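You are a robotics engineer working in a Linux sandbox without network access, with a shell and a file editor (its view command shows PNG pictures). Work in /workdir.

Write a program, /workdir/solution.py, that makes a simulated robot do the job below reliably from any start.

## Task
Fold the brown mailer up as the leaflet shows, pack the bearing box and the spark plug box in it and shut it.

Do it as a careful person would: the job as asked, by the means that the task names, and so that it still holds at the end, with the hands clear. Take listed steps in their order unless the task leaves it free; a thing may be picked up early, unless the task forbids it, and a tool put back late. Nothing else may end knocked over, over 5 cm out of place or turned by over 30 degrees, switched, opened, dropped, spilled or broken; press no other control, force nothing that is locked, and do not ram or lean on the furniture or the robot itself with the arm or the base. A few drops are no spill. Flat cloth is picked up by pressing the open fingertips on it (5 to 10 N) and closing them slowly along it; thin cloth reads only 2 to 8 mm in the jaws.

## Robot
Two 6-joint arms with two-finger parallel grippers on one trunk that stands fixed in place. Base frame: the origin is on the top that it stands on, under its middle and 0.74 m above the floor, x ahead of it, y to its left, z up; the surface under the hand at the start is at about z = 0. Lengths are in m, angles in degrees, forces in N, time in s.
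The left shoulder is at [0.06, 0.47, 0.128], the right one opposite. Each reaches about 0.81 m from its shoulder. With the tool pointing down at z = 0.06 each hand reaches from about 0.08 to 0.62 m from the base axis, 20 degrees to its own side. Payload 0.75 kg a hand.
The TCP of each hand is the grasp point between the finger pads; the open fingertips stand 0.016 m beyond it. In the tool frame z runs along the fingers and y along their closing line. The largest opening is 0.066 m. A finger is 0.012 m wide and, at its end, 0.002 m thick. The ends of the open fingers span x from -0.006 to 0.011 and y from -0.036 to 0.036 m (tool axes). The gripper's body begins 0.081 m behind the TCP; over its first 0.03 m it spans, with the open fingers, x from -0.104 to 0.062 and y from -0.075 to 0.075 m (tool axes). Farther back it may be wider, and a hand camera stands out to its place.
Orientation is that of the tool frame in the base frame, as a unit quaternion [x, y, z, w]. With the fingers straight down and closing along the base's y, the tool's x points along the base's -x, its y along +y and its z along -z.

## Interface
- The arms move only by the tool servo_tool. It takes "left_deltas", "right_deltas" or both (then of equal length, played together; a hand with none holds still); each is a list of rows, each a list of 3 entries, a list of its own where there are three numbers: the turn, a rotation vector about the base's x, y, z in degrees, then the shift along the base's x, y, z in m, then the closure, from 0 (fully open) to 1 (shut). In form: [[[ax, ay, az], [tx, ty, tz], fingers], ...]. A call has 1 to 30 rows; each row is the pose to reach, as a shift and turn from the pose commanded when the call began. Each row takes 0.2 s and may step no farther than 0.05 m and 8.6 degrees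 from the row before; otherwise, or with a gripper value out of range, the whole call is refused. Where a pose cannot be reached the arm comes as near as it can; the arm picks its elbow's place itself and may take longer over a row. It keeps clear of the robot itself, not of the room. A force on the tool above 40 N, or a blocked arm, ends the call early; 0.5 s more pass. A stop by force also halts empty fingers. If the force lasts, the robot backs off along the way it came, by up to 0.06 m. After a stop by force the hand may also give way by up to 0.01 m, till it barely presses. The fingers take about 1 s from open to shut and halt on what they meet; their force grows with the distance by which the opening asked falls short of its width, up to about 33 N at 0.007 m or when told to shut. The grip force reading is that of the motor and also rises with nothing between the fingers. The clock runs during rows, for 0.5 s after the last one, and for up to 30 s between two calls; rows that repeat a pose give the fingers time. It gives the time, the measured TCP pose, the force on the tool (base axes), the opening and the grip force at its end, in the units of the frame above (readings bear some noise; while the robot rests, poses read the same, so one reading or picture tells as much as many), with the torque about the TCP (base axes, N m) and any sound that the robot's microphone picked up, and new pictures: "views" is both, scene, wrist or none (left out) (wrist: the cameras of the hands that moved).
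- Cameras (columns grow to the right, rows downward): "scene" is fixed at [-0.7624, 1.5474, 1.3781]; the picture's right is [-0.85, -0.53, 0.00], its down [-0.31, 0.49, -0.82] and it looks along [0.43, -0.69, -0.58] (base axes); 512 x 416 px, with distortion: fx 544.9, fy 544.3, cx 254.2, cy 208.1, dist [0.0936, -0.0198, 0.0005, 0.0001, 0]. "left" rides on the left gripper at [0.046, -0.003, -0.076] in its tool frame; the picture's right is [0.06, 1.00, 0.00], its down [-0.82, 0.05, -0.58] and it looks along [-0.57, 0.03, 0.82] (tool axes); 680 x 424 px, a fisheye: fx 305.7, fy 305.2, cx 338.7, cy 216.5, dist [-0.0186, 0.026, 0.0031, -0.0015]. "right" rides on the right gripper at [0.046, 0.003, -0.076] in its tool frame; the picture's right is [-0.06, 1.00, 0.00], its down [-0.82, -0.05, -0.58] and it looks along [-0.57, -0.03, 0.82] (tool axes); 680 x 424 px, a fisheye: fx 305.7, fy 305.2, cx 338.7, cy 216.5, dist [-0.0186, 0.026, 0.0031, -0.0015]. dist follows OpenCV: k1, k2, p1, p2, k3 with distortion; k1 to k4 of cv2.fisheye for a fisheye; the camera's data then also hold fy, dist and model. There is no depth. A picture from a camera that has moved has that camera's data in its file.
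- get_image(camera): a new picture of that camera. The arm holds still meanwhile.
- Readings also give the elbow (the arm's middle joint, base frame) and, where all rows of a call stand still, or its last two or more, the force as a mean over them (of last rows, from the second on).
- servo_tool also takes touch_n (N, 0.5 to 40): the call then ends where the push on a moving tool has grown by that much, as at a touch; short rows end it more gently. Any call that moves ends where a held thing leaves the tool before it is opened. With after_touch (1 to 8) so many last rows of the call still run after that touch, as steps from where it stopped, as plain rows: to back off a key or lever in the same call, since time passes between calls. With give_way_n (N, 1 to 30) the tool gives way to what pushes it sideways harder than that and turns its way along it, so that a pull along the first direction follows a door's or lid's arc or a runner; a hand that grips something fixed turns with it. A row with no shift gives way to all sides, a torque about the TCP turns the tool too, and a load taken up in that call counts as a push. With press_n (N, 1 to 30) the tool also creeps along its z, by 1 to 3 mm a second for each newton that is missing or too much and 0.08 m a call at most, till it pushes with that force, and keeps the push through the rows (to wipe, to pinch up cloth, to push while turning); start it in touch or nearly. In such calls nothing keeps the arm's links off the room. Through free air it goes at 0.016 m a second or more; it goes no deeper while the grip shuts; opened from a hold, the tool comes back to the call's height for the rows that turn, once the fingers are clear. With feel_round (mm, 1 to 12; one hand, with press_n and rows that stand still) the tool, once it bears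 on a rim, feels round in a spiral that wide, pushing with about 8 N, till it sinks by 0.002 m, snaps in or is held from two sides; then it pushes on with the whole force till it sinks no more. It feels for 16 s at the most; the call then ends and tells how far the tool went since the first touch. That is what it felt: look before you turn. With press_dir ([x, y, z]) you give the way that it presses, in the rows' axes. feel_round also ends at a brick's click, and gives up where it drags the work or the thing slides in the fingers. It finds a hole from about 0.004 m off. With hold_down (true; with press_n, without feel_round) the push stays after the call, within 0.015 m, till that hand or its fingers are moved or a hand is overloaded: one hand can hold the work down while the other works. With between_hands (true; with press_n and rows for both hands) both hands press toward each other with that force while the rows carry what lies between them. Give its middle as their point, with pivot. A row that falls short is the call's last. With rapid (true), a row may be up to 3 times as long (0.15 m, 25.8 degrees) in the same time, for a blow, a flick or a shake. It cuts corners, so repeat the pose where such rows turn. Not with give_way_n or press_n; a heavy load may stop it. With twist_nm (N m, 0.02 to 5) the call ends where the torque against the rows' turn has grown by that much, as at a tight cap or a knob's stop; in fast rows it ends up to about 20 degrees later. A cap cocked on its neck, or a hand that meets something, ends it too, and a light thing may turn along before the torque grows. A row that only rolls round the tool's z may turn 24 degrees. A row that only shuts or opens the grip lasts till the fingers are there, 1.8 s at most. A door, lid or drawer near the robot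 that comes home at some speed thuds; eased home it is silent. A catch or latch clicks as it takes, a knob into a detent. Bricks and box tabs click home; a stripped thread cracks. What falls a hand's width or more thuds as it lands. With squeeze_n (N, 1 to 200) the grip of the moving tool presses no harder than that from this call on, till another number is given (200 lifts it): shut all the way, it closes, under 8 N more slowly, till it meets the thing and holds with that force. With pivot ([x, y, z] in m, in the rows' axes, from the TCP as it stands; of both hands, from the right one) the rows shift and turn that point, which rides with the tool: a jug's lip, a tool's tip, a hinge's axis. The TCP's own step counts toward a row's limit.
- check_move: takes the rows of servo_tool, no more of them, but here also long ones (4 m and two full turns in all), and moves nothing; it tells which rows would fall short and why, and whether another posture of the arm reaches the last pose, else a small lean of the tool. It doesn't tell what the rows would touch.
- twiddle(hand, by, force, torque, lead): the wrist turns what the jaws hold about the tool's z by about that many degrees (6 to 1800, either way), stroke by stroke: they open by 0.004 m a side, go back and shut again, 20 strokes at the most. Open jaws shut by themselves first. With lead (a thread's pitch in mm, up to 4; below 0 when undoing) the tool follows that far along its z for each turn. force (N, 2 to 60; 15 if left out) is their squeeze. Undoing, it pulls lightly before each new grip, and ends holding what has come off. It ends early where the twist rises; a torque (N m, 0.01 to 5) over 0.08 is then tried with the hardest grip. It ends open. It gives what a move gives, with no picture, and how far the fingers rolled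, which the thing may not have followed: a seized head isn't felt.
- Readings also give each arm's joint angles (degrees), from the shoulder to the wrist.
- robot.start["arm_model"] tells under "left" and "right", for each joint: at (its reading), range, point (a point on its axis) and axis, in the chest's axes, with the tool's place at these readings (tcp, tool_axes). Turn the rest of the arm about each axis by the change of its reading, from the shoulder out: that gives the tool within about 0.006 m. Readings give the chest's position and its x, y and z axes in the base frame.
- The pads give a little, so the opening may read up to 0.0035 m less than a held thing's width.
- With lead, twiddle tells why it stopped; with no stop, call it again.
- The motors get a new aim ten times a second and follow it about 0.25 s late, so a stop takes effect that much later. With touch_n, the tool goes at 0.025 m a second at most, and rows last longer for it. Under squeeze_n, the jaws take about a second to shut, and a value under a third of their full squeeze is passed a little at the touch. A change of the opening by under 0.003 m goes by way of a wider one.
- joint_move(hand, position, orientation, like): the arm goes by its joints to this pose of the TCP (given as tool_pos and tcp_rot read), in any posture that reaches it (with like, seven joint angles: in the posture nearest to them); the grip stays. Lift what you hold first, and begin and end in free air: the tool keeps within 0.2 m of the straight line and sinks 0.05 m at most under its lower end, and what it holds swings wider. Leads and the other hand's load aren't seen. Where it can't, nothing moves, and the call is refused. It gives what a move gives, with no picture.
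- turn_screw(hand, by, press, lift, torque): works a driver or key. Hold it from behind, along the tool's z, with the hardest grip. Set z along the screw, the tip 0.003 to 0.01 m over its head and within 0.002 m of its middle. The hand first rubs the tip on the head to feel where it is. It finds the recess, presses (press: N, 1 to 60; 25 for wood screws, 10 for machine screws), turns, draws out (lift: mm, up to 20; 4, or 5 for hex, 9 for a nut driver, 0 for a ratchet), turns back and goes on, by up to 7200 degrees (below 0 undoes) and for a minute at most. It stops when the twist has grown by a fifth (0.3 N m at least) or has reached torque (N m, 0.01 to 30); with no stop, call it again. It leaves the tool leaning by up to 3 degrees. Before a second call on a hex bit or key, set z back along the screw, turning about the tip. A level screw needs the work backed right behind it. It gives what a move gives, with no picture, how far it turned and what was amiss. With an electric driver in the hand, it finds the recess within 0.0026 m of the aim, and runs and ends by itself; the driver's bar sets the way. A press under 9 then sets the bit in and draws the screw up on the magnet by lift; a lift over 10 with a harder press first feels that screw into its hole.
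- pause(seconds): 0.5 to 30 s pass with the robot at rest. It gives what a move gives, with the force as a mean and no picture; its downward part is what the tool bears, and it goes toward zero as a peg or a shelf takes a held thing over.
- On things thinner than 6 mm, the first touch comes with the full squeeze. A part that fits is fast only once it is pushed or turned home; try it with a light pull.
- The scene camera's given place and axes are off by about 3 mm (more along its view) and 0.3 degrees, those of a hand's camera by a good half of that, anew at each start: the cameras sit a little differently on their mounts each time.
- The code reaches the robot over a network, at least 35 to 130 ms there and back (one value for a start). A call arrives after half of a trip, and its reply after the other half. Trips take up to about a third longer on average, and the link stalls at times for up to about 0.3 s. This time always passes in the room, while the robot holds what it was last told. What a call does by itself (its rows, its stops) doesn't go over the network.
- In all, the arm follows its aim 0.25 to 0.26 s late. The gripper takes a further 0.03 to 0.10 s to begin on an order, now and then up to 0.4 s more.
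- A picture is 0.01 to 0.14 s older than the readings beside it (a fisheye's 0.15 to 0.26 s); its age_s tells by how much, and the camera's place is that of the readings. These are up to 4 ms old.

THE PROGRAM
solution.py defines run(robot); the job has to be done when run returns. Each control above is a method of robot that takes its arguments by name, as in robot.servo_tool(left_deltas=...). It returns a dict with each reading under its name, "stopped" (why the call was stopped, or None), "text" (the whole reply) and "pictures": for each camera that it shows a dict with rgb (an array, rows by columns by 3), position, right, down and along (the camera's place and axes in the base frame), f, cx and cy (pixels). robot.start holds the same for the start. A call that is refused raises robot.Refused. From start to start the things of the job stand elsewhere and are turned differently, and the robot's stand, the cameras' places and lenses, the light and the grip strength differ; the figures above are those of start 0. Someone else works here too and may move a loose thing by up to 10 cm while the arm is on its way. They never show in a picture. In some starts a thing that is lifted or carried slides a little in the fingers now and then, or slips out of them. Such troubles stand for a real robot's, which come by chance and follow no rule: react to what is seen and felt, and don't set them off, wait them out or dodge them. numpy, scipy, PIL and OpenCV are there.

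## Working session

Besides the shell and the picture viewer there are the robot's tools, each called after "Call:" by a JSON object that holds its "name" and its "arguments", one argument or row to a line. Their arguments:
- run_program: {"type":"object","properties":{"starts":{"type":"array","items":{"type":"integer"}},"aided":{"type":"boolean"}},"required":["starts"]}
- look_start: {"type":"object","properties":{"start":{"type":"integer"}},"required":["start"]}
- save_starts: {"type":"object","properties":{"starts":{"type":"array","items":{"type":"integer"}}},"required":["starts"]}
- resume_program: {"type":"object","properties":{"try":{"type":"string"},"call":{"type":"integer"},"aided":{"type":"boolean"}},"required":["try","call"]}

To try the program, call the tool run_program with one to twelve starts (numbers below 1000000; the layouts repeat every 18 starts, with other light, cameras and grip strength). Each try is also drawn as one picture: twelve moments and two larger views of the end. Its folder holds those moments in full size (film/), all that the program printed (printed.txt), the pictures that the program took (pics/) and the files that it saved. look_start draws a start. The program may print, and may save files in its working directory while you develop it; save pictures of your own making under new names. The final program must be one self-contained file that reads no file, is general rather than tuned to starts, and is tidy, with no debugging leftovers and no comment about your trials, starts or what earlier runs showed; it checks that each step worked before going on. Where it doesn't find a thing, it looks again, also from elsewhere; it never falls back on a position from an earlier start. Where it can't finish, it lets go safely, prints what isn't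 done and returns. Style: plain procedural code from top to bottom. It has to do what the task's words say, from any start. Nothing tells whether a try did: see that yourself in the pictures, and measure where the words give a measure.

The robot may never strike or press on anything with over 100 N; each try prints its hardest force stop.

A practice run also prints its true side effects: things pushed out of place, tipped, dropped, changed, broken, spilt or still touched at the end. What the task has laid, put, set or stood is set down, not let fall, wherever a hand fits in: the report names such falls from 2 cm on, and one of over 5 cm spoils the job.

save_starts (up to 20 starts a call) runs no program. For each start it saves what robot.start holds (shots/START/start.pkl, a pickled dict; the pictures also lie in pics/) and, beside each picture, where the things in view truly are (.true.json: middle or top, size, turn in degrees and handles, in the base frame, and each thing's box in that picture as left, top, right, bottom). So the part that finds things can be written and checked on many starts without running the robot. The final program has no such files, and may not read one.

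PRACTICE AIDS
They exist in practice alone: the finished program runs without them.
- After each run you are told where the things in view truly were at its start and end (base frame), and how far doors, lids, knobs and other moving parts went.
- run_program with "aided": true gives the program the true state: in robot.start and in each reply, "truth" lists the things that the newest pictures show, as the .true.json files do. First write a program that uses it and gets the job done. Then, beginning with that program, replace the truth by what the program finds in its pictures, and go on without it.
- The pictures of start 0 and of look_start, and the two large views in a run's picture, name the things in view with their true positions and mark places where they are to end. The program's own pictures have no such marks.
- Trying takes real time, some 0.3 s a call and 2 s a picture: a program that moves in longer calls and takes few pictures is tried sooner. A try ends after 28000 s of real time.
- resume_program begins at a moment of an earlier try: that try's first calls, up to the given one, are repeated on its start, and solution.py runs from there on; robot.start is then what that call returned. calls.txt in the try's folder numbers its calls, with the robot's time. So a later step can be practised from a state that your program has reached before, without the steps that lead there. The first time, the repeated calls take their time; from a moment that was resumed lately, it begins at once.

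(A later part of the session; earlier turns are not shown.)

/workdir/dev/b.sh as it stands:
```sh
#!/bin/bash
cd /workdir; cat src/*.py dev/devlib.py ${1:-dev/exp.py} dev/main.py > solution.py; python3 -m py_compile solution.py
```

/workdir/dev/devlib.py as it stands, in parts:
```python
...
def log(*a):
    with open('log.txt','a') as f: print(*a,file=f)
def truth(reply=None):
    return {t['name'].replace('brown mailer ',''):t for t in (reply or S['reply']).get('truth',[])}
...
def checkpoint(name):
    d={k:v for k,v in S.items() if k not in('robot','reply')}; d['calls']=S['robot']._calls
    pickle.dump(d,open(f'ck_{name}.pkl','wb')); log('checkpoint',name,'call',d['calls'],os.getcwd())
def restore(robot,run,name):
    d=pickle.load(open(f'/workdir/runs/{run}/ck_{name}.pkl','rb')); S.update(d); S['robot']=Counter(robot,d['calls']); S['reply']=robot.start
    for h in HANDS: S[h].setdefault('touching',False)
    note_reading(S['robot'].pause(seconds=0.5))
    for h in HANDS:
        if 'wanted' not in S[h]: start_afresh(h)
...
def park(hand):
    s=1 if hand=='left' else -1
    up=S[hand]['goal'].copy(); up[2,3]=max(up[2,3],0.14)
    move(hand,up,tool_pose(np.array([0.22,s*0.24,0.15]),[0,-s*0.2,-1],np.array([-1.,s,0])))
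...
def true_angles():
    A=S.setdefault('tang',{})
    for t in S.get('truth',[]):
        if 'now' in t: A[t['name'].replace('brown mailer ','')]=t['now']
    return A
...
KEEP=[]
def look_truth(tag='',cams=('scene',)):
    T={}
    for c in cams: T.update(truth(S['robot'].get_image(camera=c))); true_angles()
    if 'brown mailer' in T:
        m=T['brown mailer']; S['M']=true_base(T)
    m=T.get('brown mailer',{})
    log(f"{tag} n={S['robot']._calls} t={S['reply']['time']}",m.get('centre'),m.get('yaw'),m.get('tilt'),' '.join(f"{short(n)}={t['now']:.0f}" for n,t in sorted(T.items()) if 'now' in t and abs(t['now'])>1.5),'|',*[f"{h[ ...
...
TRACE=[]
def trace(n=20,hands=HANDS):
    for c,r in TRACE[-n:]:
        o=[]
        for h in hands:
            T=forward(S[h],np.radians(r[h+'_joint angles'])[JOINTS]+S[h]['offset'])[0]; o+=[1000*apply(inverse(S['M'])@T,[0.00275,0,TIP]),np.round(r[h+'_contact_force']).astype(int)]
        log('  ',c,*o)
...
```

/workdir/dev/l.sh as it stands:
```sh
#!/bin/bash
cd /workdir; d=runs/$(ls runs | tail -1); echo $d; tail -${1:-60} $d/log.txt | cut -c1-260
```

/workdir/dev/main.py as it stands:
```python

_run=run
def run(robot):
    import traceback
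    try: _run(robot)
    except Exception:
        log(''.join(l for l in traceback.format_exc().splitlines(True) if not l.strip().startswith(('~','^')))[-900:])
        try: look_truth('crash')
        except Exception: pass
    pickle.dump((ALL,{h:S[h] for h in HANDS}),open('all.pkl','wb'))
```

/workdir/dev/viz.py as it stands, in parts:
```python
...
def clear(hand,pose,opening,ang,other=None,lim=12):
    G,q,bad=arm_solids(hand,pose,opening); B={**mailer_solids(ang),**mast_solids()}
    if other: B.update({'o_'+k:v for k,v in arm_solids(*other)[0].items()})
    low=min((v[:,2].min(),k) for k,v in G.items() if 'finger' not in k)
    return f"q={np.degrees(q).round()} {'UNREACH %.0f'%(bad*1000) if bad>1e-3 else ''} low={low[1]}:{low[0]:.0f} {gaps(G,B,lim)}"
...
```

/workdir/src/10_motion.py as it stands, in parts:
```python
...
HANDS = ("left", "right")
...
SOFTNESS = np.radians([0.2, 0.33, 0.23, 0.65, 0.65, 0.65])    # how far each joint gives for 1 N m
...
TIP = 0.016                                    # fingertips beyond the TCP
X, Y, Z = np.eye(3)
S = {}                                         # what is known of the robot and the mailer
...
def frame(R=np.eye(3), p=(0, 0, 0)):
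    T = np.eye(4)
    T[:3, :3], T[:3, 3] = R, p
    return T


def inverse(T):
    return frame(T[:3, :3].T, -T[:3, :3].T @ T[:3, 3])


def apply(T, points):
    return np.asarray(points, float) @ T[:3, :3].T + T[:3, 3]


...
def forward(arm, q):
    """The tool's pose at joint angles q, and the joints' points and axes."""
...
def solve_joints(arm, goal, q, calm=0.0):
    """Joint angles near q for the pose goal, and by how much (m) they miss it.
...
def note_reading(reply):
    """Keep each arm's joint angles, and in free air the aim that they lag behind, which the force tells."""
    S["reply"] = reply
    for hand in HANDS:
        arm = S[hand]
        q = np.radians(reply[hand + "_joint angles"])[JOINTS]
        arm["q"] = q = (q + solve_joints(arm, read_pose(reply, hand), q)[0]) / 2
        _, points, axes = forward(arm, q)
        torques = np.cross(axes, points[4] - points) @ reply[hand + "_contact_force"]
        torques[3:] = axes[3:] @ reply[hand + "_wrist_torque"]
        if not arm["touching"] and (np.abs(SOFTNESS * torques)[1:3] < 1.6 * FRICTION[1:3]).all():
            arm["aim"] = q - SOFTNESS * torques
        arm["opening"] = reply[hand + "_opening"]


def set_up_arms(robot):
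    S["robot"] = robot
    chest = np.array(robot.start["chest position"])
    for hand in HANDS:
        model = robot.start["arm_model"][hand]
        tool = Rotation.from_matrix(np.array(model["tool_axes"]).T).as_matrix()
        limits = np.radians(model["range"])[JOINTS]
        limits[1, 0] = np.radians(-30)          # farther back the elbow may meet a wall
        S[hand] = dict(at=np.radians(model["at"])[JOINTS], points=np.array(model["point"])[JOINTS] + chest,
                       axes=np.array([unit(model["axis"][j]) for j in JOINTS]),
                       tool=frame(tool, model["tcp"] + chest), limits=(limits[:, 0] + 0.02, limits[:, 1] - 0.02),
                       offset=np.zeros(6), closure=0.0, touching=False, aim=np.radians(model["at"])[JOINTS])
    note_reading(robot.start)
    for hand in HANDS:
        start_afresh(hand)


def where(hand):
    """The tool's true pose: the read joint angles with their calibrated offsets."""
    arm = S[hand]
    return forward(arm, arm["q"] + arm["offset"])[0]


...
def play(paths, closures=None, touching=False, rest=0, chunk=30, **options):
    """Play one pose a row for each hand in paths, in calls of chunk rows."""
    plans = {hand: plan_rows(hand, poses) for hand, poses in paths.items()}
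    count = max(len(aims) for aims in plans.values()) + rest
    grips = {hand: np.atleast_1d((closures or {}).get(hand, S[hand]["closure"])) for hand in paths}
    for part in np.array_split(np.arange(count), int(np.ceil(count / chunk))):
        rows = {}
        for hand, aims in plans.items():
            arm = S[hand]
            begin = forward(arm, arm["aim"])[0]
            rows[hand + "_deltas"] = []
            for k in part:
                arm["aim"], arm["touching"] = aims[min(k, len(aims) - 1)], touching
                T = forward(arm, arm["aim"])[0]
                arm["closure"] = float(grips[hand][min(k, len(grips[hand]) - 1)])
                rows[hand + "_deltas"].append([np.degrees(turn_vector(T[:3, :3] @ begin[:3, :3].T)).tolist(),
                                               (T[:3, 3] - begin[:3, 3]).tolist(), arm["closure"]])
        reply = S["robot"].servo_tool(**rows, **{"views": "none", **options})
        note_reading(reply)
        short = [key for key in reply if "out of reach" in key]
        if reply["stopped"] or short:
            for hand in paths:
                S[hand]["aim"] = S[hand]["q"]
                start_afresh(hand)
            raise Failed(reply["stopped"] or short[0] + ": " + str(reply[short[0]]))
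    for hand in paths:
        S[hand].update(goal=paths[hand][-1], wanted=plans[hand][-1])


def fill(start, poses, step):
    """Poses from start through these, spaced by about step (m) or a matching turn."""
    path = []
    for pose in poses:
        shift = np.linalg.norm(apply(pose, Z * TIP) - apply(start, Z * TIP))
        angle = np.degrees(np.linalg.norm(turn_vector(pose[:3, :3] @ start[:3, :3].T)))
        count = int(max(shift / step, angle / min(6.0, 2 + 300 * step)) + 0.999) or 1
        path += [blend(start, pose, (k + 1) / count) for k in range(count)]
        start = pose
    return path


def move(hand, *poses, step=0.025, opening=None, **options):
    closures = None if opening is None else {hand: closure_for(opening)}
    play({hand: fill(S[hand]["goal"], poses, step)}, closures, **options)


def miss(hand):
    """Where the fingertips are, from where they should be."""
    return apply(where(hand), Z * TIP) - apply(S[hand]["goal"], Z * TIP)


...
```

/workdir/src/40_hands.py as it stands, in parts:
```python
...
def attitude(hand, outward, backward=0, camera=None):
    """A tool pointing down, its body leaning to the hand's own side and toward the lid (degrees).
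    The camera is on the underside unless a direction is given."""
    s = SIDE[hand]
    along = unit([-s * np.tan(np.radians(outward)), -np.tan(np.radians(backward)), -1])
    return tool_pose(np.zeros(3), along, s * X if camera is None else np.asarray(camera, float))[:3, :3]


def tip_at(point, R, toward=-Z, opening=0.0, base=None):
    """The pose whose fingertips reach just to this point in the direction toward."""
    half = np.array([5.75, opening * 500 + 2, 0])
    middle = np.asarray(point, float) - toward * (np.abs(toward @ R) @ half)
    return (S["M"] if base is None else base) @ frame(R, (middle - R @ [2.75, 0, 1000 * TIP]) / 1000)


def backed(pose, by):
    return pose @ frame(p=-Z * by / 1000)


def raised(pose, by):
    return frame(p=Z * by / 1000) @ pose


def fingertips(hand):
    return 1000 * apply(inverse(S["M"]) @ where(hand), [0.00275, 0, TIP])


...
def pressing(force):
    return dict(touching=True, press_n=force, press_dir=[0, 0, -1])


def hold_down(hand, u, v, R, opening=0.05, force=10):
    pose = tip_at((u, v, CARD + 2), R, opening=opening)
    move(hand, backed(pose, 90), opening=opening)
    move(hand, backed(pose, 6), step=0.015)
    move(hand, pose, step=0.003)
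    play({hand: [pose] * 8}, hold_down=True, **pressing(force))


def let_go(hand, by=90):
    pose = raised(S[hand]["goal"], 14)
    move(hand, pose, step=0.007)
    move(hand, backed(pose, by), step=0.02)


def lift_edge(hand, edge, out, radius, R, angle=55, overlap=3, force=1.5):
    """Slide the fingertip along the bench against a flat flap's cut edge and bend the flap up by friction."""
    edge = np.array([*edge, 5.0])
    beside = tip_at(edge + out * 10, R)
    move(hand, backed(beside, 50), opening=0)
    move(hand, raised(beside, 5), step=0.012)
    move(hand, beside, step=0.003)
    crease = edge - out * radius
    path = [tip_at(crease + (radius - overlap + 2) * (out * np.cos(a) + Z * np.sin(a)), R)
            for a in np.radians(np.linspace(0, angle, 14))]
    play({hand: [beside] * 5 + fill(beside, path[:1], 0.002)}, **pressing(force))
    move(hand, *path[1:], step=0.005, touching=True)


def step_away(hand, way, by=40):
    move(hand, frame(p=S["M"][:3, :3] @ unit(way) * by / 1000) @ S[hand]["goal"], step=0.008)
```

```bash
cd /workdir && python3 - <<'E'
s=open('src/10_motion.py').read()
s=s.replace('''            arm["aim"] = q - SOFTNESS * torques
''','''            arm["readings"] += 1
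            arm["aim"] = arm["aim"] + (q - SOFTNESS * torques - arm["aim"]) / min(arm["readings"], 5)
''')
s=s.replace('''closure=0.0, touching=False, aim=''','''closure=0.0, touching=False, readings=5,
                       aim=''')
s=s.replace('''                S[hand]["aim"] = S[hand]["q"]
''','''                S[hand].update(aim=S[hand]["q"], readings=0)
''')
s=s.replace('''        S[hand].update(goal=paths[hand][-1], wanted=plans[hand][-1])

''','''        S[hand].update(goal=paths[hand][-1], wanted=plans[hand][-1])
        if "press_n" in options:
            allow_for_creep(hand, np.array(options["press_dir"]), options["press_n"])


def allow_for_creep(hand, way, force):
    """Pressing has moved the hand, and its aim a little farther, this way."""
    arm = S[hand]
    crept = miss(hand) @ way
    aim = frame(p=way * (crept + 0.003 + 0.0004 * force)) @ forward(arm, arm["aim"])[0]
    arm["goal"] = frame(p=way * crept) @ arm["goal"]
    arm.update(aim=solve_joints(arm, aim, arm["aim"])[0], wanted=arm["q"], readings=1)

''')
open('src/10_motion.py','w').write(s)
s=open('src/40_hands.py').read()
i=s.index('def lift_edge'); j=s.index('def step_away')
s=s[:i]+'''def lift_edge(hand, edge, out, radius, R, angle=55, overlap=3, force=1.5):
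    """Slide the fingertip along the bench against a flat flap's cut edge and bend the flap up by friction."""
    edge = np.array([*edge, 4.0])
    beside = tip_at(edge + out * 10, R)
    move(hand, backed(beside, 50), opening=0)
    move(hand, raised(beside, 5), step=0.012)
    move(hand, beside, step=0.003)
    play({hand: [beside] * 5 + fill(beside, [tip_at(edge + out * (2 - overlap), R)], 0.002)}, **pressing(force))
    crease = (edge - out * radius) * [1, 1, 0] + Z * 1.5
    path = [tip_at(crease + (radius - overlap + 2) * (out * np.cos(a) + Z * np.sin(a)), R)
            for a in np.radians(np.linspace(0, angle, 14))]
    move(hand, *path, step=0.005, touching=True)


'''+s[j:]
open('src/40_hands.py','w').write(s)
s=open('dev/devlib.py').read()
s=s.replace("for h in HANDS: S[h].setdefault('touching',False)","for h in HANDS: S[h].setdefault('touching',False); S[h].setdefault('readings',1)")
s=s.replace("def look_truth(tag='',cams=('scene',)):","def look_truth(tag='',cams=('scene','left','right')):")
open('dev/devlib.py','w').write(s)
E
cat > dev/exp.py <<'E'
def run(robot):
    restore(robot,'023_start7','a'); look_truth('start')
    hold_down('left',-40,160,attitude('left',30)); look_truth('held')
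    for ln,ov,ang in ((14,3,15),(14,1,15),(14,5,15),(30,3,15),(30,5,15),(42,3,15),(42,5,15),(20,4,55)):
        R=attitude('right',ln,0,-Y); TRACE.clear()
        lift_edge('right',(136.5,177),X,54,R,ang,ov); trace(3,['right']); look_truth(f'lifted {ln} {ov} {ang}',('right',))
        step_away('right',X+Z*0.3,25); look_truth('  free',('scene','right'))
    checkpoint('b')
E
dev/b.sh
```

```text
(no output)
```

Call:
{"name": "resume_program", "arguments": {
  "try": "runs/023_start7",
  "call": 78,
  "aided": true
}}

```text
start 7: the program ran to its end; ended at 264 s after 83 calls; force stops 0; side effects: mailer lid is still touched; picture: runs/026_start7/film.png
truly, at the start (base frame, m): brown mailer middle [0.175, 0.055, 0.002], turned 107.0 degrees; bearing box middle [0.296, 0.347, 0.009], turned -43.0 degrees; brown mailer inside top [0.171, 0.053, 0.003], turned 107.0 degrees; spark plug box middle [0.167, -0.367, 0.011], turned 121.0 degrees; brown mailer left front ear middle [0.291, -0.03, 0.002], turned to -0.0 degrees (shut 90.0, open 0.0); brown mailer left wall top middle [0.222, -0.098, 0.002], turned to 0.0 degrees (shut 90.0, open 0.0); brown mailer left inner wall middle [0.232, -0.131, 0.002], turned to 0.0 degrees (shut 90.0, open 0.0); brown mailer left outer wall middle [0.211, -0.065, 0.002], turned to -0.0 degrees (shut 90.0, open 0.0); brown mailer right front ear middle [0.224, 0.19, 0.002], turned to -0.0 degrees (shut 90.0, open 0.0); brown mailer front wall middle [0.259, 0.08, 0.002], turned to 0.0 degrees (shut 90.0, open 0.0); brown mailer left back ear middle [0.126, -0.081, 0.002], turned to 0.0 degrees (shut 90.0, open 0.0); brown mailer right wall top middle [0.128, 0.207, 0.002], turned to 0.0 degrees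 (shut 90.0, open 0.0); brown mailer right outer wall middle [0.138, 0.174, 0.002], turned to -0.0 degrees (shut 90.0, open 0.0); brown mailer right inner wall middle [0.118, 0.24, 0.002], turned to 0.0 degrees (shut 90.0, open 0.0); brown mailer back wall middle [0.09, 0.029, 0.002], turned to -0.0 degrees (shut 90.0, open 0.0); brown mailer left lid wing middle [0.038, -0.097, 0.002], turned to 0.0 degrees (shut 90.0, open 0.0)
truly, at the end (base frame, m): brown mailer middle [0.153, -0.001, 0.002], turned -92.0 degrees; bearing box middle [0.296, 0.347, 0.009], turned -43.0 degrees; brown mailer inside top [0.157, -0.001, 0.003], turned -92.0 degrees; spark plug box middle [0.167, -0.367, 0.011], turned 121.0 degrees; brown mailer lid middle [0.328, -0.005, 0.002], turned to 0.1 degrees (shut 90.0, open 0.0); brown mailer left lid wing middle [0.331, 0.1, 0.002], turned to 0.3 degrees (shut 90.0, open 0.0); brown mailer right lid wing middle [0.325, -0.111, 0.002], turned to 0.4 degrees (shut 90.0, open 0.0); brown mailer back wall middle [0.241, -0.003, 0.002], turned to -0.0 degrees (shut 90.0, open 0.0); brown mailer left back ear middle [0.243, 0.112, 0.002], turned to 0.3 degrees (shut 90.0, open 0.0); brown mailer tuck flap middle [0.41, -0.008, 0.002], turned to 0.2 degrees (shut 90.0, open 0.0); brown mailer right back ear middle [0.237, -0.118, 0.002], turned to 0.2 degrees (shut 90.0, open 0.0); brown mailer left outer wall middle [0.157, 0.124, 0.002], turned to 0.0 degrees (shut 90.0, open 0.0); brown mailer right wall top middle [0.149, -0.16, 0.002], turned to -0.1 degrees (shut 90.0, open 0.0); brown mailer right outer wall middle [0.15, -0.126, 0.002], turned to -0.0 degrees (shut 90.0, open 0.0); brown mailer right inner wall middle [0.148, -0.195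, 0.002], turned to 0.1 degrees (shut 90.0, open 0.0); brown mailer left wall top middle [0.158, 0.159, 0.002], turned to -0.1 degrees (shut 90.0, open 0.0)
truly, parts that move: brown mailer left front ear turns from 90 (shut) to 0 (open) degrees: -0 at the start, -0 to -0 on the way, 0 at the end; brown mailer left wall top turns from 90 (shut) to 0 (open) degrees: 0 at the start, -0.1 to 0 on the way, -0.1 at the end; brown mailer left inner wall turns from 90 (shut) to 0 (open) degrees: 0 at the start, 0 to 0.1 on the way, 0.1 at the end; brown mailer left outer wall turns from 90 (shut) to 0 (open) degrees: -0 at the start, -0 to -0 on the way, 0 at the end; brown mailer right front ear turns from 90 (shut) to 0 (open) degrees: -0 at the start, -0 to 0.3 on the way, 0.3 at the end; brown mailer front wall turns from 90 (shut) to 0 (open) degrees: 0 at the start, 0 to 0 on the way, 0 at the end; brown mailer left back ear turns from 90 (shut) to 0 (open) degrees: 0 at the start, 0 to 0.3 on the way, 0.3 at the end; brown mailer right wall top turns from 90 (shut) to 0 (open) degrees: 0 at the start, -0.1 to 0 on the way, -0.1 at the end
```

```bash
cd /workdir && dev/l.sh
```

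```text
runs/026_start7
start n=82 t=143.9 [0.152, 0.003, 0.002] -91.0 0  | l:[-2.7  1.4  0.1] r:[ 0.3 -0.8 -1.3]
held n=89 t=153.0 [0.153, 0.0, 0.002] -92.0 0  | l:[ 3.1 -2.9  0. ] r:[ 0.9 -0.4 -0.4]
   92 [147.4 174.8   1.6] [-2 -4 -1]
   93 [137.7 175.   -1.5] [-9 -9 -2]
   94 [135.5 174.9  13.4] [ 4  4 -2]
lifted 14 3 15 n=95 t=165.9 [0.153, 0.0, 0.002] -92.0 0  | l:[ 3.1 -3.1  0. ] r:[-2.  -1.6 -2.1]
  free n=98 t=167.8 [0.153, 0.0, 0.002] -92.0 0  | l:[ 3.1 -3.1  0. ] r:[-2.1 -1.1 -0.9]
   101 [147.4 176.    6.5] [-3 -3 -1]
   102 [138.2 175.9  -1.6] [-3 -3  4]
   103 [137.  175.8  11.8] [ 7  7 -2]
lifted 14 1 15 n=104 t=179.3 [0.153, 0.0, 0.002] -92.0 0  | l:[ 3.1 -2.9 -0.2] r:[-0.8 -1.3 -4.2]
  free n=107 t=181.2 [0.153, 0.0, 0.002] -92.0 0  | l:[ 3.  -3.  -0.1] r:[-1.8 -0.5 -3.3]
   110 [147.1 176.    5.7] [-4 -2  0]
   111 [136.7 177.2  -2.3] [ -8 -10   0]
   112 [133.9 177.   12.7] [ 2  2 -3]
lifted 14 5 15 n=113 t=193.0 [0.153, 0.0, 0.002] -92.0 0  | l:[ 3.2 -3.1 -0.1] r:[-0.1 -2.2 -2.5]
  free n=116 t=194.9 [0.153, 0.0, 0.002] -92.0 0  | l:[ 3.2 -3.1 -0.1] r:[-1.6 -0.8 -2. ]
   119 [147.6 175.5   4.8] [-4 -2 -1]
   120 [138.4 178.1  -1.4] [-2 -6  1]
   121 [135.5 175.6  13.6] [ 1  0 -3]
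lifted 30 3 15 n=122 t=206.7 [0.153, 0.0, 0.002] -92.0 0  | l:[ 3.3 -3.1 -0.1] r:[-1.3 -1.6 -2.2]
  free n=125 t=208.6 [0.153, 0.0, 0.002] -92.0 0  | l:[ 3.3 -3.1 -0.1] r:[-1.8  0.3 -0.9]
   128 [147.3 176.6   5.8] [-2 -2 -1]
   129 [136.6 177.   -1.5] [-7 -9  0]
   130 [131.9 175.5  15. ] [ 9  5 -1]
lifted 30 5 15 n=131 t=220.4 [0.153, 0.0, 0.002] -92.0 0  | l:[ 3.4 -3.2 -0.1] r:[-1.5 -0.  -0.6]
  free n=134 t=222.3 [0.153, 0.0, 0.002] -92.0 0  | l:[ 3.4 -3.2 -0.1] r:[-0.5 -0.2  0.1]
   137 [146.8 177.    7.7] [-2  0  1]
   138 [137.1 178.2  -1.7] [-1 -6  2]
   139 [133.  175.6  15.4] [ 1  1 -4]
lifted 42 3 15 n=140 t=233.9 [0.153, -0.001, 0.002] -92.0 0  | l:[ 3.6 -3.3 -0. ] r:[-1.2  0.5 -1.1]
  free n=143 t=235.8 [0.153, -0.001, 0.002] -92.0 0  | l:[ 3.6 -3.3 -0. ] r:[-0.5 -0.2 -0.6]
   146 [147.2 175.7   4.6] [-2 -3  0]
   147 [136.1 179.3  -1.6] [ 2 -5  1]
   148 [132.4 175.4  15.5] [ 0  2 -2]
lifted 42 5 15 n=149 t=247.7 [0.153, -0.001, 0.002] -92.0 0  | l:[ 3.8 -3.6  0.3] r:[-1.6 -0.5 -0.6]
  free n=152 t=249.5 [0.153, -0.001, 0.002] -92.0 0  | l:[ 3.8 -3.6  0.3] r:[-0.6  0.4 -0.8]
   155 [147.3 176.2   6.5] [-4 -4 -1]
   156 [136.3 175.8  -1.9] [-2 -2  0]
   157 [115.  175.9  42.7] [-4 -4 -5]
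lifted 20 4 55 n=158 t=261.6 [0.153, -0.001, 0.002] -92.0 0  | l:[ 3.8 -3.7  0.3] r:[-1.  -2.5 -2.1]
  free n=161 t=263.4 [0.153, -0.001, 0.002] -92.0 0  | l:[ 3.8 -3.7  0.3] r:[-1.4 -0.7 -2.1]
checkpoint b call 161 /workdir/runs/026_start7
```

```bash
cd /workdir && ls runs/026_start7/pics/*right.png | head -30 && python3 - <<'E'
import cv2,glob,numpy as np
f=sorted(glob.glob('runs/026_start7/pics/*right.png'))
ims=[cv2.resize(cv2.imread(x)[130:330,220:460],None,fx=2,fy=2,interpolation=cv2.INTER_CUBIC) for x in (f[2],f[6],f[10],f[14])]
cv2.imwrite('view/a.png',np.vstack([np.hstack(ims[:2]),np.hstack(ims[2:])]))
E
```

```text
runs/026_start7/pics/108_right.png
runs/026_start7/pics/116_right.png
runs/026_start7/pics/123_right.png
runs/026_start7/pics/126_right.png
runs/026_start7/pics/133_right.png
runs/026_start7/pics/136_right.png
runs/026_start7/pics/143_right.png
runs/026_start7/pics/146_right.png
runs/026_start7/pics/153_right.png
runs/026_start7/pics/156_right.png
runs/026_start7/pics/163_right.png
runs/026_start7/pics/166_right.png
runs/026_start7/pics/172_right.png
runs/026_start7/pics/176_right.png
runs/026_start7/pics/182_right.png
runs/026_start7/pics/186_right.png
runs/026_start7/pics/192_right.png
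runs/026_start7/pics/196_right.png
```

View /workdir/view/a.png

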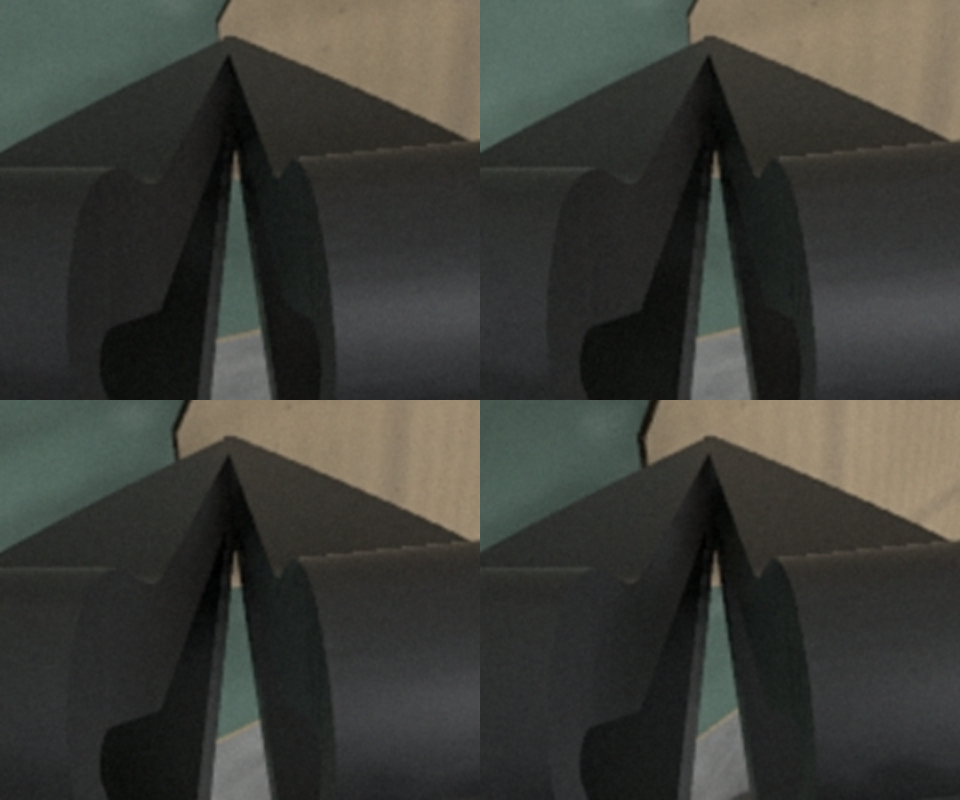

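```bash
cd /workdir && cat > dev/exp.py <<'E'
def wing():
    T=truth(S['robot'].get_image(camera='right')); t=T.get('right lid wing',{}); r=S['reply']
    log('    ',fingertips('right'),r['right_contact_force'],t.get('now'),t.get('centre'))
def run(robot):
    restore(robot,'023_start7','a'); look_truth('start')
    hold_down('left',-40,160,attitude('left',30),force=15); look_truth('held')
    hand='right'; out=X; radius=54
    for ln,ov,side in ((20,5,0),(20,9,0),(40,9,0),(20,3,5)):
        R=attitude('right',ln,0,-Y); log(ln,ov,side)
        edge = np.array([136.5,177, 4.0]); beside = tip_at(edge + out * 10, R)
        move(hand, backed(beside, 50), opening=0); move(hand, raised(beside, 5), step=0.012); move(hand, beside, step=0.003)
        play({hand: [beside] * 5 + fill(beside, [tip_at(edge + out * (2 - ov), R)], 0.002)}, **pressing(1.5)); wing()
        if side:
            opt=dict(touching=True,press_n=side,press_dir=(-S['M'][:3,0]).tolist()); play({hand:[S[hand]['goal']]*8},**opt); wing()
            for k in range(5): move(hand,raised(S[hand]['goal'],3),step=0.001,**opt); wing()
        else:
            for z in (2,4,6,9,13): move(hand,tip_at((136.5+2-ov-z*z/108,177,z),R),step=0.002,touching=True); wing()
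        step_away('right',X+Z*0.3,25); look_truth('  free',('scene','right'))
E
dev/b.sh
```

```text
(no output)
```

Call:
{"name": "resume_program", "arguments": {
  "try": "runs/023_start7",
  "call": 78,
  "aided": true
}}

```text
start 7: the program ran to its end; ended at 230 s after 85 calls; force stops 0; side effects: mailer lid is still touched; picture: runs/027_start7/film.png
truly, at the start (base frame, m): brown mailer middle [0.175, 0.055, 0.002], turned 107.0 degrees; bearing box middle [0.296, 0.347, 0.009], turned -43.0 degrees; brown mailer inside top [0.171, 0.053, 0.003], turned 107.0 degrees; spark plug box middle [0.167, -0.367, 0.011], turned 121.0 degrees; brown mailer left front ear middle [0.291, -0.03, 0.002], turned to -0.0 degrees (shut 90.0, open 0.0); brown mailer left wall top middle [0.222, -0.098, 0.002], turned to 0.0 degrees (shut 90.0, open 0.0); brown mailer left inner wall middle [0.232, -0.131, 0.002], turned to 0.0 degrees (shut 90.0, open 0.0); brown mailer left outer wall middle [0.211, -0.065, 0.002], turned to -0.0 degrees (shut 90.0, open 0.0); brown mailer right front ear middle [0.224, 0.19, 0.002], turned to -0.0 degrees (shut 90.0, open 0.0); brown mailer front wall middle [0.259, 0.08, 0.002], turned to 0.0 degrees (shut 90.0, open 0.0); brown mailer left back ear middle [0.126, -0.081, 0.002], turned to 0.0 degrees (shut 90.0, open 0.0); brown mailer right wall top middle [0.128, 0.207, 0.002], turned to 0.0 degrees (shut 90.0, open 0.0); brown mailer right outer wall middle [0.138, 0.174, 0.002], turned to -0.0 degrees (shut 90.0, open 0.0); brown mailer right inner wall middle [0.118, 0.24, 0.002], turned to 0.0 degrees (shut 90.0, open 0.0); brown mailer back wall middle [0.09, 0.029, 0.002], turned to -0.0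 degrees (shut 90.0, open 0.0); brown mailer left lid wing middle [0.038, -0.097, 0.002], turned to 0.0 degrees (shut 90.0, open 0.0)
truly, at the end (base frame, m): brown mailer middle [0.159, -0.008, 0.002], turned -88.0 degrees; bearing box middle [0.296, 0.347, 0.009], turned -43.0 degrees; brown mailer inside top [0.163, -0.008, 0.003], turned -88.0 degrees; spark plug box middle [0.167, -0.367, 0.011], turned 121.0 degrees; brown mailer lid middle [0.333, -0.003, 0.002], turned to 0.1 degrees (shut 90.0, open 0.0); brown mailer right lid wing middle [0.337, -0.108, 0.002], turned to 0.0 degrees (shut 90.0, open 0.0); brown mailer left lid wing middle [0.331, 0.102, 0.002], turned to 0.3 degrees (shut 90.0, open 0.0); brown mailer back wall middle [0.247, -0.006, 0.002], turned to -0.1 degrees (shut 90.0, open 0.0); brown mailer right back ear middle [0.249, -0.121, 0.002], turned to 0.2 degrees (shut 90.0, open 0.0); brown mailer left back ear middle [0.242, 0.109, 0.002], turned to 0.3 degrees (shut 90.0, open 0.0); brown mailer tuck flap middle [0.416, -0.001, 0.002], turned to 0.3 degrees (shut 90.0, open 0.0); brown mailer right wall top middle [0.164, -0.168, 0.002], turned to -0.1 degrees (shut 90.0, open 0.0); brown mailer right outer wall middle [0.163, -0.133, 0.002], turned to 0.0 degrees (shut 90.0, open 0.0); brown mailer right inner wall middle [0.165, -0.202, 0.002], turned to 0.1 degrees (shut 90.0, open 0.0); brown mailer left outer wall middle [0.155, 0.117, 0.002], turned to 0.0 degrees (shut 90.0, open 0.0); brown mailer left wall top middle [0.154, 0.152, 0.002], turned to -0.1 degrees (shut 90.0, open 0.0)
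truly, parts that move: brown mailer left front ear turns from 90 (shut) to 0 (open) degrees: -0 at the start, -0 to -0 on the way, 0 at the end; brown mailer left wall top turns from 90 (shut) to 0 (open) degrees: 0 at the start, -0.1 to 0 on the way, -0.1 at the end; brown mailer left inner wall turns from 90 (shut) to 0 (open) degrees: 0 at the start, 0 to 0.1 on the way, 0.1 at the end; brown mailer left outer wall turns from 90 (shut) to 0 (open) degrees: -0 at the start, -0 to -0 on the way, 0 at the end; brown mailer right front ear turns from 90 (shut) to 0 (open) degrees: -0 at the start, -0 to 0.3 on the way, 0.3 at the end; brown mailer front wall turns from 90 (shut) to 0 (open) degrees: 0 at the start, 0 to 0 on the way, 0 at the end; brown mailer left back ear turns from 90 (shut) to 0 (open) degrees: 0 at the start, 0 to 0.3 on the way, 0.3 at the end; brown mailer right wall top turns from 90 (shut) to 0 (open) degrees: 0 at the start, -0.1 to 0 on the way, -0.1 at the end
```

```bash
cd /workdir && dev/l.sh
```

```text
runs/027_start7
start n=82 t=143.9 [0.152, 0.003, 0.002] -91.0 0  | l:[-2.7  1.4  0.1] r:[ 0.3 -0.8 -1.4]
held n=89 t=153.0 [0.154, -0.002, 0.002] -92.0 0  | l:[ 3.8 -4.5  0. ] r:[ 0.9 -0.4 -0.4]
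20 5 0
     [136.2 175.7  -1.8] [-3.9, -5.2, 2.4] 0.3 [0.326, -0.112, 0.002]
     [136.2 176.2   1.2] [5.9, 3.1, -3.3] 0.2 [0.326, -0.112, 0.002]
     [135.3 175.8   3.6] [2.5, 1.6, -4.2] 0.2 [0.326, -0.112, 0.002]
     [135.6 175.5   4.3] [1.8, 0.7, -3.6] 0.2 [0.326, -0.112, 0.002]
     [134.7 175.7   7.3] [2.8, 2.5, -2.2] 0.2 [0.326, -0.112, 0.002]
     [132.6 176.3  12. ] [8.1, 7.7, -1.0] 0.2 [0.326, -0.112, 0.002]
  free n=107 t=171.8 [0.154, -0.002, 0.002] -92.0 0  | l:[ 4.  -4.5 -0.4] r:[-2.  -0.8 -0.7]
20 9 0
     [135.5 177.7  -1.6] [-4.3, -11.3, 5.3] 0.2 [0.327, -0.112, 0.002]
     [135.7 178.    0.5] [7.0, -0.6, 1.4] 2.4 [0.327, -0.112, 0.003]
     [135.6 177.6   0.9] [6.7, -0.5, -0.5] 2.7 [0.327, -0.112, 0.003]
     [135.5 176.9   2.2] [1.6, -3.9, -1.7] 2.1 [0.327, -0.112, 0.002]
     [130.2 175.6   7.7] [0.8, -0.3, -3.2] 1.3 [0.327, -0.112, 0.002]
     [129.4 176.8  11.6] [5.8, 4.4, -2.9] 1.3 [0.327, -0.112, 0.002]
  free n=125 t=189.8 [0.155, -0.003, 0.002] -91.0 0  | l:[ 4.2 -4.5 -0.4] r:[-1.5 -0.5 -1.2]
40 9 0
     [137.  183.9  -1.5] [-4.4, -14.2, 3.8] 0.7 [0.331, -0.111, 0.002]
     [137.2 180.5  -1.3] [2.6, -9.0, -3.2] 0.5 [0.331, -0.111, 0.002]
     [136.7 180.4   0.8] [-0.4, -8.2, -5.5] 2.0 [0.332, -0.11, 0.002]
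     [129.9 177.1   7.2] [1.2, 0.8, -3.6] 1.0 [0.332, -0.11, 0.002]
     [129.6 177.2   9.2] [1.2, 0.4, -3.1] 1.0 [0.332, -0.11, 0.002]
     [129.  176.6  13.5] [-1.9, -1.3, -4.2] 1.0 [0.332, -0.11, 0.002]
  free n=143 t=208.2 [0.157, -0.005, 0.002] -90.0 0  | l:[ 5.3 -4.1 -0.3] r:[-0.3  0.1  1. ]
20 3 5
     [137.9 177.1  -1.7] [0.3, -3.7, 3.5] 1.0 [0.332, -0.11, 0.002]
     [137.  179.5  -1.7] [0.3, -7.8, 0.9] 0.9 [0.334, -0.11, 0.002]
     [136.8 179.6  -0.2] [-10.3, -20.4, -1.2] 3.4 [0.334, -0.109, 0.003]
     [136.3 179.7   1. ] [-5.5, -19.2, 0.2] 4.7 [0.335, -0.109, 0.003]
     [135.6 181.2   3.5] [-6.7, -20.5, -0.8] 7.6 [0.336, -0.109, 0.005]
     [135.2 181.5   4.8] [-6.9, -22.1, -1.6] 9.1 [0.337, -0.108, 0.005]
     [134.4 182.5   6.4] [-5.5, -20.5, -2.9] 11.2 [0.338, -0.108, 0.006]
  free n=163 t=229.4 [0.159, -0.008, 0.002] -88.0 0  | l:[ 6.7 -3.4 -0.3] r:[-0.9 10.9 -3. ]
```

```bash
cd /workdir && cat >> src/40_hands.py <<'E'


def finger_at(point, R, side, opening):
    """The pose that has the end of the finger on this side at the point."""
    end = [2.75, np.sign(side @ R[:, 1]) * (opening * 500 + 1), 1000 * TIP]
    return S["M"] @ frame(R, (np.asarray(point, float) - R @ end) / 1000)
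E
cat > dev/exp.py <<'E'
def wing(op):
    T=truth(S['robot'].get_image(camera='right')); t=T.get('right lid wing',{}); r=S['reply']
    log('    ',1000 * apply(inverse(S["M"]) @ where('right'), [0.00275, op, TIP]),r['right_contact_force'],t.get('now'),t.get('centre'))
def run(robot):
    restore(robot,'023_start7','a'); look_truth('start')
    hold_down('left',-40,177,attitude('left',30),force=15); look_truth('held')
    hand='right'; out=X; radius=54; op=0.06
    for ln,ov in ((20,4),(20,7),(40,4),(40,7)):
        R=attitude('right',ln,0,-Y); log(ln,ov); at=lambda u,z:finger_at((u,177,z),R,X,op); y=np.sign(X@R[:,1])*(op/2+0.001)
        beside = at(147,4)
        move(hand, backed(beside, 50), opening=op); move(hand, raised(beside, 5), step=0.012); move(hand, beside, step=0.003)
        play({hand: [beside] * 5 + fill(beside, [at(137.5-ov,4)], 0.002)}, **pressing(1.5)); wing(y)
        for z in (2,4,6,9,13): move(hand,at(137.5-ov-z*z/108,z),step=0.002,touching=True); wing(y)
        move(hand,at(137.5-ov,0),step=0.002,touching=True); wing(y)
        step_away('right',X+Z*0.3,25); look_truth('  free',('scene','right'))
E
dev/b.sh
```

```text
(no output)
```

Call:
{"name": "resume_program", "arguments": {
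  "try": "runs/023_start7",
  "call": 78,
  "aided": true
}}

```text
start 7: the program ran to its end; ended at 236 s after 91 calls; force stops 0; side effects: mailer lid is still touched; picture: runs/028_start7/film.png
truly, at the start (base frame, m): brown mailer middle [0.175, 0.055, 0.002], turned 107.0 degrees; bearing box middle [0.296, 0.347, 0.009], turned -43.0 degrees; brown mailer inside top [0.171, 0.053, 0.003], turned 107.0 degrees; spark plug box middle [0.167, -0.367, 0.011], turned 121.0 degrees; brown mailer left front ear middle [0.291, -0.03, 0.002], turned to -0.0 degrees (shut 90.0, open 0.0); brown mailer left wall top middle [0.222, -0.098, 0.002], turned to 0.0 degrees (shut 90.0, open 0.0); brown mailer left inner wall middle [0.232, -0.131, 0.002], turned to 0.0 degrees (shut 90.0, open 0.0); brown mailer left outer wall middle [0.211, -0.065, 0.002], turned to -0.0 degrees (shut 90.0, open 0.0); brown mailer right front ear middle [0.224, 0.19, 0.002], turned to -0.0 degrees (shut 90.0, open 0.0); brown mailer front wall middle [0.259, 0.08, 0.002], turned to 0.0 degrees (shut 90.0, open 0.0); brown mailer left back ear middle [0.126, -0.081, 0.002], turned to 0.0 degrees (shut 90.0, open 0.0); brown mailer right wall top middle [0.128, 0.207, 0.002], turned to 0.0 degrees (shut 90.0, open 0.0); brown mailer right outer wall middle [0.138, 0.174, 0.002], turned to -0.0 degrees (shut 90.0, open 0.0); brown mailer right inner wall middle [0.118, 0.24, 0.002], turned to 0.0 degrees (shut 90.0, open 0.0); brown mailer back wall middle [0.09, 0.029, 0.002], turned to -0.0 degrees (shut 90.0, open 0.0); brown mailer left lid wing middle [0.038, -0.097, 0.002], turned to 0.0 degrees (shut 90.0, open 0.0)
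truly, at the end (base frame, m): brown mailer middle [0.155, -0.002, 0.002], turned -91.0 degrees; bearing box middle [0.296, 0.347, 0.009], turned -43.0 degrees; brown mailer inside top [0.159, -0.003, 0.003], turned -91.0 degrees; spark plug box middle [0.167, -0.367, 0.011], turned 121.0 degrees; brown mailer lid middle [0.329, -0.006, 0.002], turned to 0.1 degrees (shut 90.0, open 0.0); brown mailer right lid wing middle [0.327, -0.112, 0.002], turned to 0.0 degrees (shut 90.0, open 0.0); brown mailer left lid wing middle [0.332, 0.099, 0.002], turned to 0.3 degrees (shut 90.0, open 0.0); brown mailer tuck flap middle [0.412, -0.008, 0.002], turned to 0.2 degrees (shut 90.0, open 0.0); brown mailer right back ear middle [0.239, -0.119, 0.002], turned to 0.2 degrees (shut 90.0, open 0.0); brown mailer back wall middle [0.243, -0.004, 0.002], turned to -0.1 degrees (shut 90.0, open 0.0); brown mailer left back ear middle [0.244, 0.111, 0.002], turned to 0.3 degrees (shut 90.0, open 0.0); brown mailer right outer wall middle [0.152, -0.127, 0.002], turned to 0.1 degrees (shut 90.0, open 0.0); brown mailer right wall top middle [0.151, -0.162, 0.002], turned to -0.1 degrees (shut 90.0, open 0.0); brown mailer right inner wall middle [0.151, -0.197, 0.002], turned to 0.1 degrees (shut 90.0, open 0.0); brown mailer left outer wall middle [0.158, 0.122, 0.002], turned to 0.0 degrees (shut 90.0, open 0.0); brown mailer left wall top middle [0.159, 0.157, 0.002], turned to -0.1 degrees (shut 90.0, open 0.0)
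truly, parts that move: brown mailer left front ear turns from 90 (shut) to 0 (open) degrees: -0 at the start, -0 to -0 on the way, 0 at the end; brown mailer left wall top turns from 90 (shut) to 0 (open) degrees: 0 at the start, -0.1 to 0 on the way, -0.1 at the end; brown mailer left inner wall turns from 90 (shut) to 0 (open) degrees: 0 at the start, 0 to 0.1 on the way, 0.1 at the end; brown mailer left outer wall turns from 90 (shut) to 0 (open) degrees: -0 at the start, -0 to -0 on the way, 0 at the end; brown mailer right front ear turns from 90 (shut) to 0 (open) degrees: -0 at the start, -0 to 0.3 on the way, 0.3 at the end; brown mailer front wall turns from 90 (shut) to 0 (open) degrees: 0 at the start, 0 to 0 on the way, 0 at the end; brown mailer left back ear turns from 90 (shut) to 0 (open) degrees: 0 at the start, 0 to 0.3 on the way, 0.3 at the end; brown mailer right wall top turns from 90 (shut) to 0 (open) degrees: 0 at the start, -0.1 to 0 on the way, -0.1 at the end
```

```bash
cd /workdir && dev/l.sh
```

```text
runs/028_start7
start n=82 t=143.9 [0.152, 0.003, 0.002] -91.0 0  | l:[-2.7  1.4  0.1] r:[ 0.3 -0.8 -1.3]
held n=89 t=153.0 [0.154, -0.001, 0.002] -92.0 0  | l:[ 3.7 -4.9  0. ] r:[ 0.9 -0.4 -0.4]
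20 4
     [136.5 176.3  -1.7] [-7.3, -8.4, 0.4] 0.1 [0.326, -0.112, 0.002]
     [136.6 176.8   1.2] [5.9, 2.8, 0.0] 1.6 [0.326, -0.112, 0.002]
     [135.8 175.4   1.9] [4.4, 2.9, -1.6] 1.2 [0.326, -0.112, 0.002]
     [134.7 175.5   4. ] [7.3, 7.1, -1.0] 1.2 [0.326, -0.112, 0.002]
     [135.  176.1   5.2] [7.1, 4.5, -3.5] 1.2 [0.326, -0.112, 0.002]
     [134.2 175.2   9.7] [1.8, 2.4, -3.5] 1.2 [0.326, -0.112, 0.002]
     [134.1 175.2   2.6] [-1.0, -1.2, -0.5] 1.2 [0.326, -0.112, 0.002]
  free n=109 t=174.1 [0.154, -0.002, 0.002] -92.0 0  | l:[ 3.8 -4.9 -0.2] r:[-3.6 -1.3 -2.5]
20 7
     [135.3 176.7  -1.8] [-9.8, -13.0, 1.9] 0.0 [0.326, -0.112, 0.002]
     [135.2 176.7   0.4] [0.5, -2.8, -0.6] 2.0 [0.326, -0.112, 0.002]
     [135.2 176.9   1.1] [6.2, 1.5, 1.7] 2.9 [0.326, -0.112, 0.003]
     [135.2 176.8   1.6] [-2.8, -7.4, -3.2] 3.5 [0.326, -0.112, 0.003]
     [135.1 176.7   2.9] [7.5, 2.6, -0.9] 5.0 [0.326, -0.112, 0.004]
     [130.9 175.9   9.5] [3.3, 2.2, -2.7] 0.9 [0.326, -0.112, 0.002]
     [131.6 175.4   2.1] [-2.7, -2.6, 0.2] 0.9 [0.326, -0.112, 0.002]
  free n=129 t=194.6 [0.154, -0.002, 0.002] -92.0 0  | l:[ 3.9 -4.9 -0.2] r:[-1.8 -0.2 -2.6]
40 4
     [136.  178.1  -1.3] [-2.3, -6.8, 1.3] 0.0 [0.326, -0.112, 0.002]
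     [136.1 176.7  -1. ] [3.7, -1.2, -0.7] 0.0 [0.326, -0.112, 0.002]
     [136.  176.3   0.1] [0.2, -2.9, -3.9] 0.1 [0.326, -0.112, 0.002]
     [133.7 176.9   4.6] [5.5, 3.8, -2.3] 0.0 [0.326, -0.112, 0.002]
     [132.7 176.2   8.1] [3.7, 3.0, -1.9] 0.0 [0.326, -0.112, 0.002]
     [132.5 175.8  11.4] [5.1, 3.5, -2.2] 0.0 [0.326, -0.112, 0.002]
     [134.6 176.2   2.6] [-5.0, -2.8, -0.2] 0.0 [0.326, -0.112, 0.002]
  free n=149 t=214.9 [0.154, -0.002, 0.002] -92.0 0  | l:[ 4.1 -5.1 -0.1] r:[-1.5  0.3 -0.7]
40 7
     [135.7 180.3  -1.2] [-6.7, -12.7, 4.9] 0.0 [0.327, -0.112, 0.002]
     [136.  178.6  -1.3] [4.2, -3.9, -1.2] 0.1 [0.327, -0.112, 0.002]
     [135.7 178.6  -0.5] [2.5, -3.4, -4.9] 0.1 [0.327, -0.112, 0.002]
     [135.6 178.5  -0. ] [4.6, -3.0, -4.7] 0.5 [0.327, -0.112, 0.002]
     [135.  177.6   3.7] [6.5, -2.2, -2.3] 2.9 [0.327, -0.112, 0.003]
     [134.6 177.9   8.2] [2.3, -3.8, -2.2] 7.6 [0.327, -0.112, 0.005]
     [135.2 178.2   0.5] [-6.1, -10.2, 1.4] -0.0 [0.327, -0.112, 0.002]
  free n=169 t=235.4 [0.155, -0.002, 0.002] -91.0 0  | l:[ 4.3 -4.9 -0.2] r:[-1.8 -0.4 -0.9]
```

```bash
cd /workdir && python3 - <<'E'
s=open('src/40_hands.py').read()
i=s.index('def lift_edge'); j=s.index('def step_away')
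s=s[:i]+'''def lift_edge(hand, edge, out, radius, R, angles=(10, 25, 50), force=5, watch=None):
    """Push a finger's pad against a flat flap's cut edge and bend the flap up by friction."""
    crease = np.array([*edge, 0.0]) - out * radius

    def at(reach, angle, height):
        return finger_at(crease + reach * (out * np.cos(angle) + Z * np.sin(angle)) + Z * height, R, out, 0.03)

    beside = at(radius + 10, 0, 4)
    move(hand, backed(beside, 50), opening=0.03)
    move(hand, raised(beside, 5), step=0.012)
    move(hand, beside, step=0.003)
    play({hand: [beside] * 5 + fill(beside, [at(radius - 3, 0, 4)], 0.002)}, **pressing(1.5))
    first = 0
    for last in np.radians(angles):
        way = -S["M"][:3, :3] @ (out * np.cos(first) + Z * np.sin(first))
        shift = frame(p=(S[hand]["goal"] @ inverse(at(radius, first, 0)))[:3, 3])
        path = [shift @ at(radius, a, 0) for a in np.linspace(first, last, int((last - first) * radius / 1.5) + 2)]
        play({hand: path[:1] * (0 if first else 8) + path}, touching=True, press_n=force, press_dir=way.tolist())
        first = last
        if watch: watch()


'''+s[j:]
open('src/40_hands.py','w').write(s)
s=open('dev/devlib.py').read()
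s+='''def watcher(hand,name):
    def w():
        T=truth(S['robot'].get_image(camera=hand)); true_angles(); r=S['reply']
        log('    ',fingertips(hand),r[hand+'_contact_force'],[T.get(n,{}).get('now') for n in name.split(',')],T.get('brown mailer',{}).get('centre'),T.get('brown mailer',{}).get('yaw'))
    return w
'''
open('dev/devlib.py','w').write(s)
E
cat > dev/exp.py <<'E'
def run(robot):
    restore(robot,'023_start7','a'); look_truth('start')
    hold_down('left',-40,177,attitude('left',30),force=25); look_truth('held')
    R=attitude('right',20,0,-Y)
    lift_edge('right',(136.5,177),X,54,R,(5,10,20,35,50),5,watcher('right','right lid wing'))
    step_away('right',X+Z*0.3,40); look_truth('  free')
    let_go('left'); hold_down('left',-40,0,attitude('left',30),force=25); look_truth('held')
    lift_edge('right',(224.5,0),X,131,R,(3,7,14,24,35,45),3,watcher('right','right outer wall,right wall top,right inner wall'))
    step_away('right',X+Z*0.3,50); look_truth('  free'); park('right')
    let_go('left'); hold_down('left',-40,80,attitude('left',30),force=25); look_truth('held')
    checkpoint('b')
E
dev/b.sh
```

```text
(no output)
```

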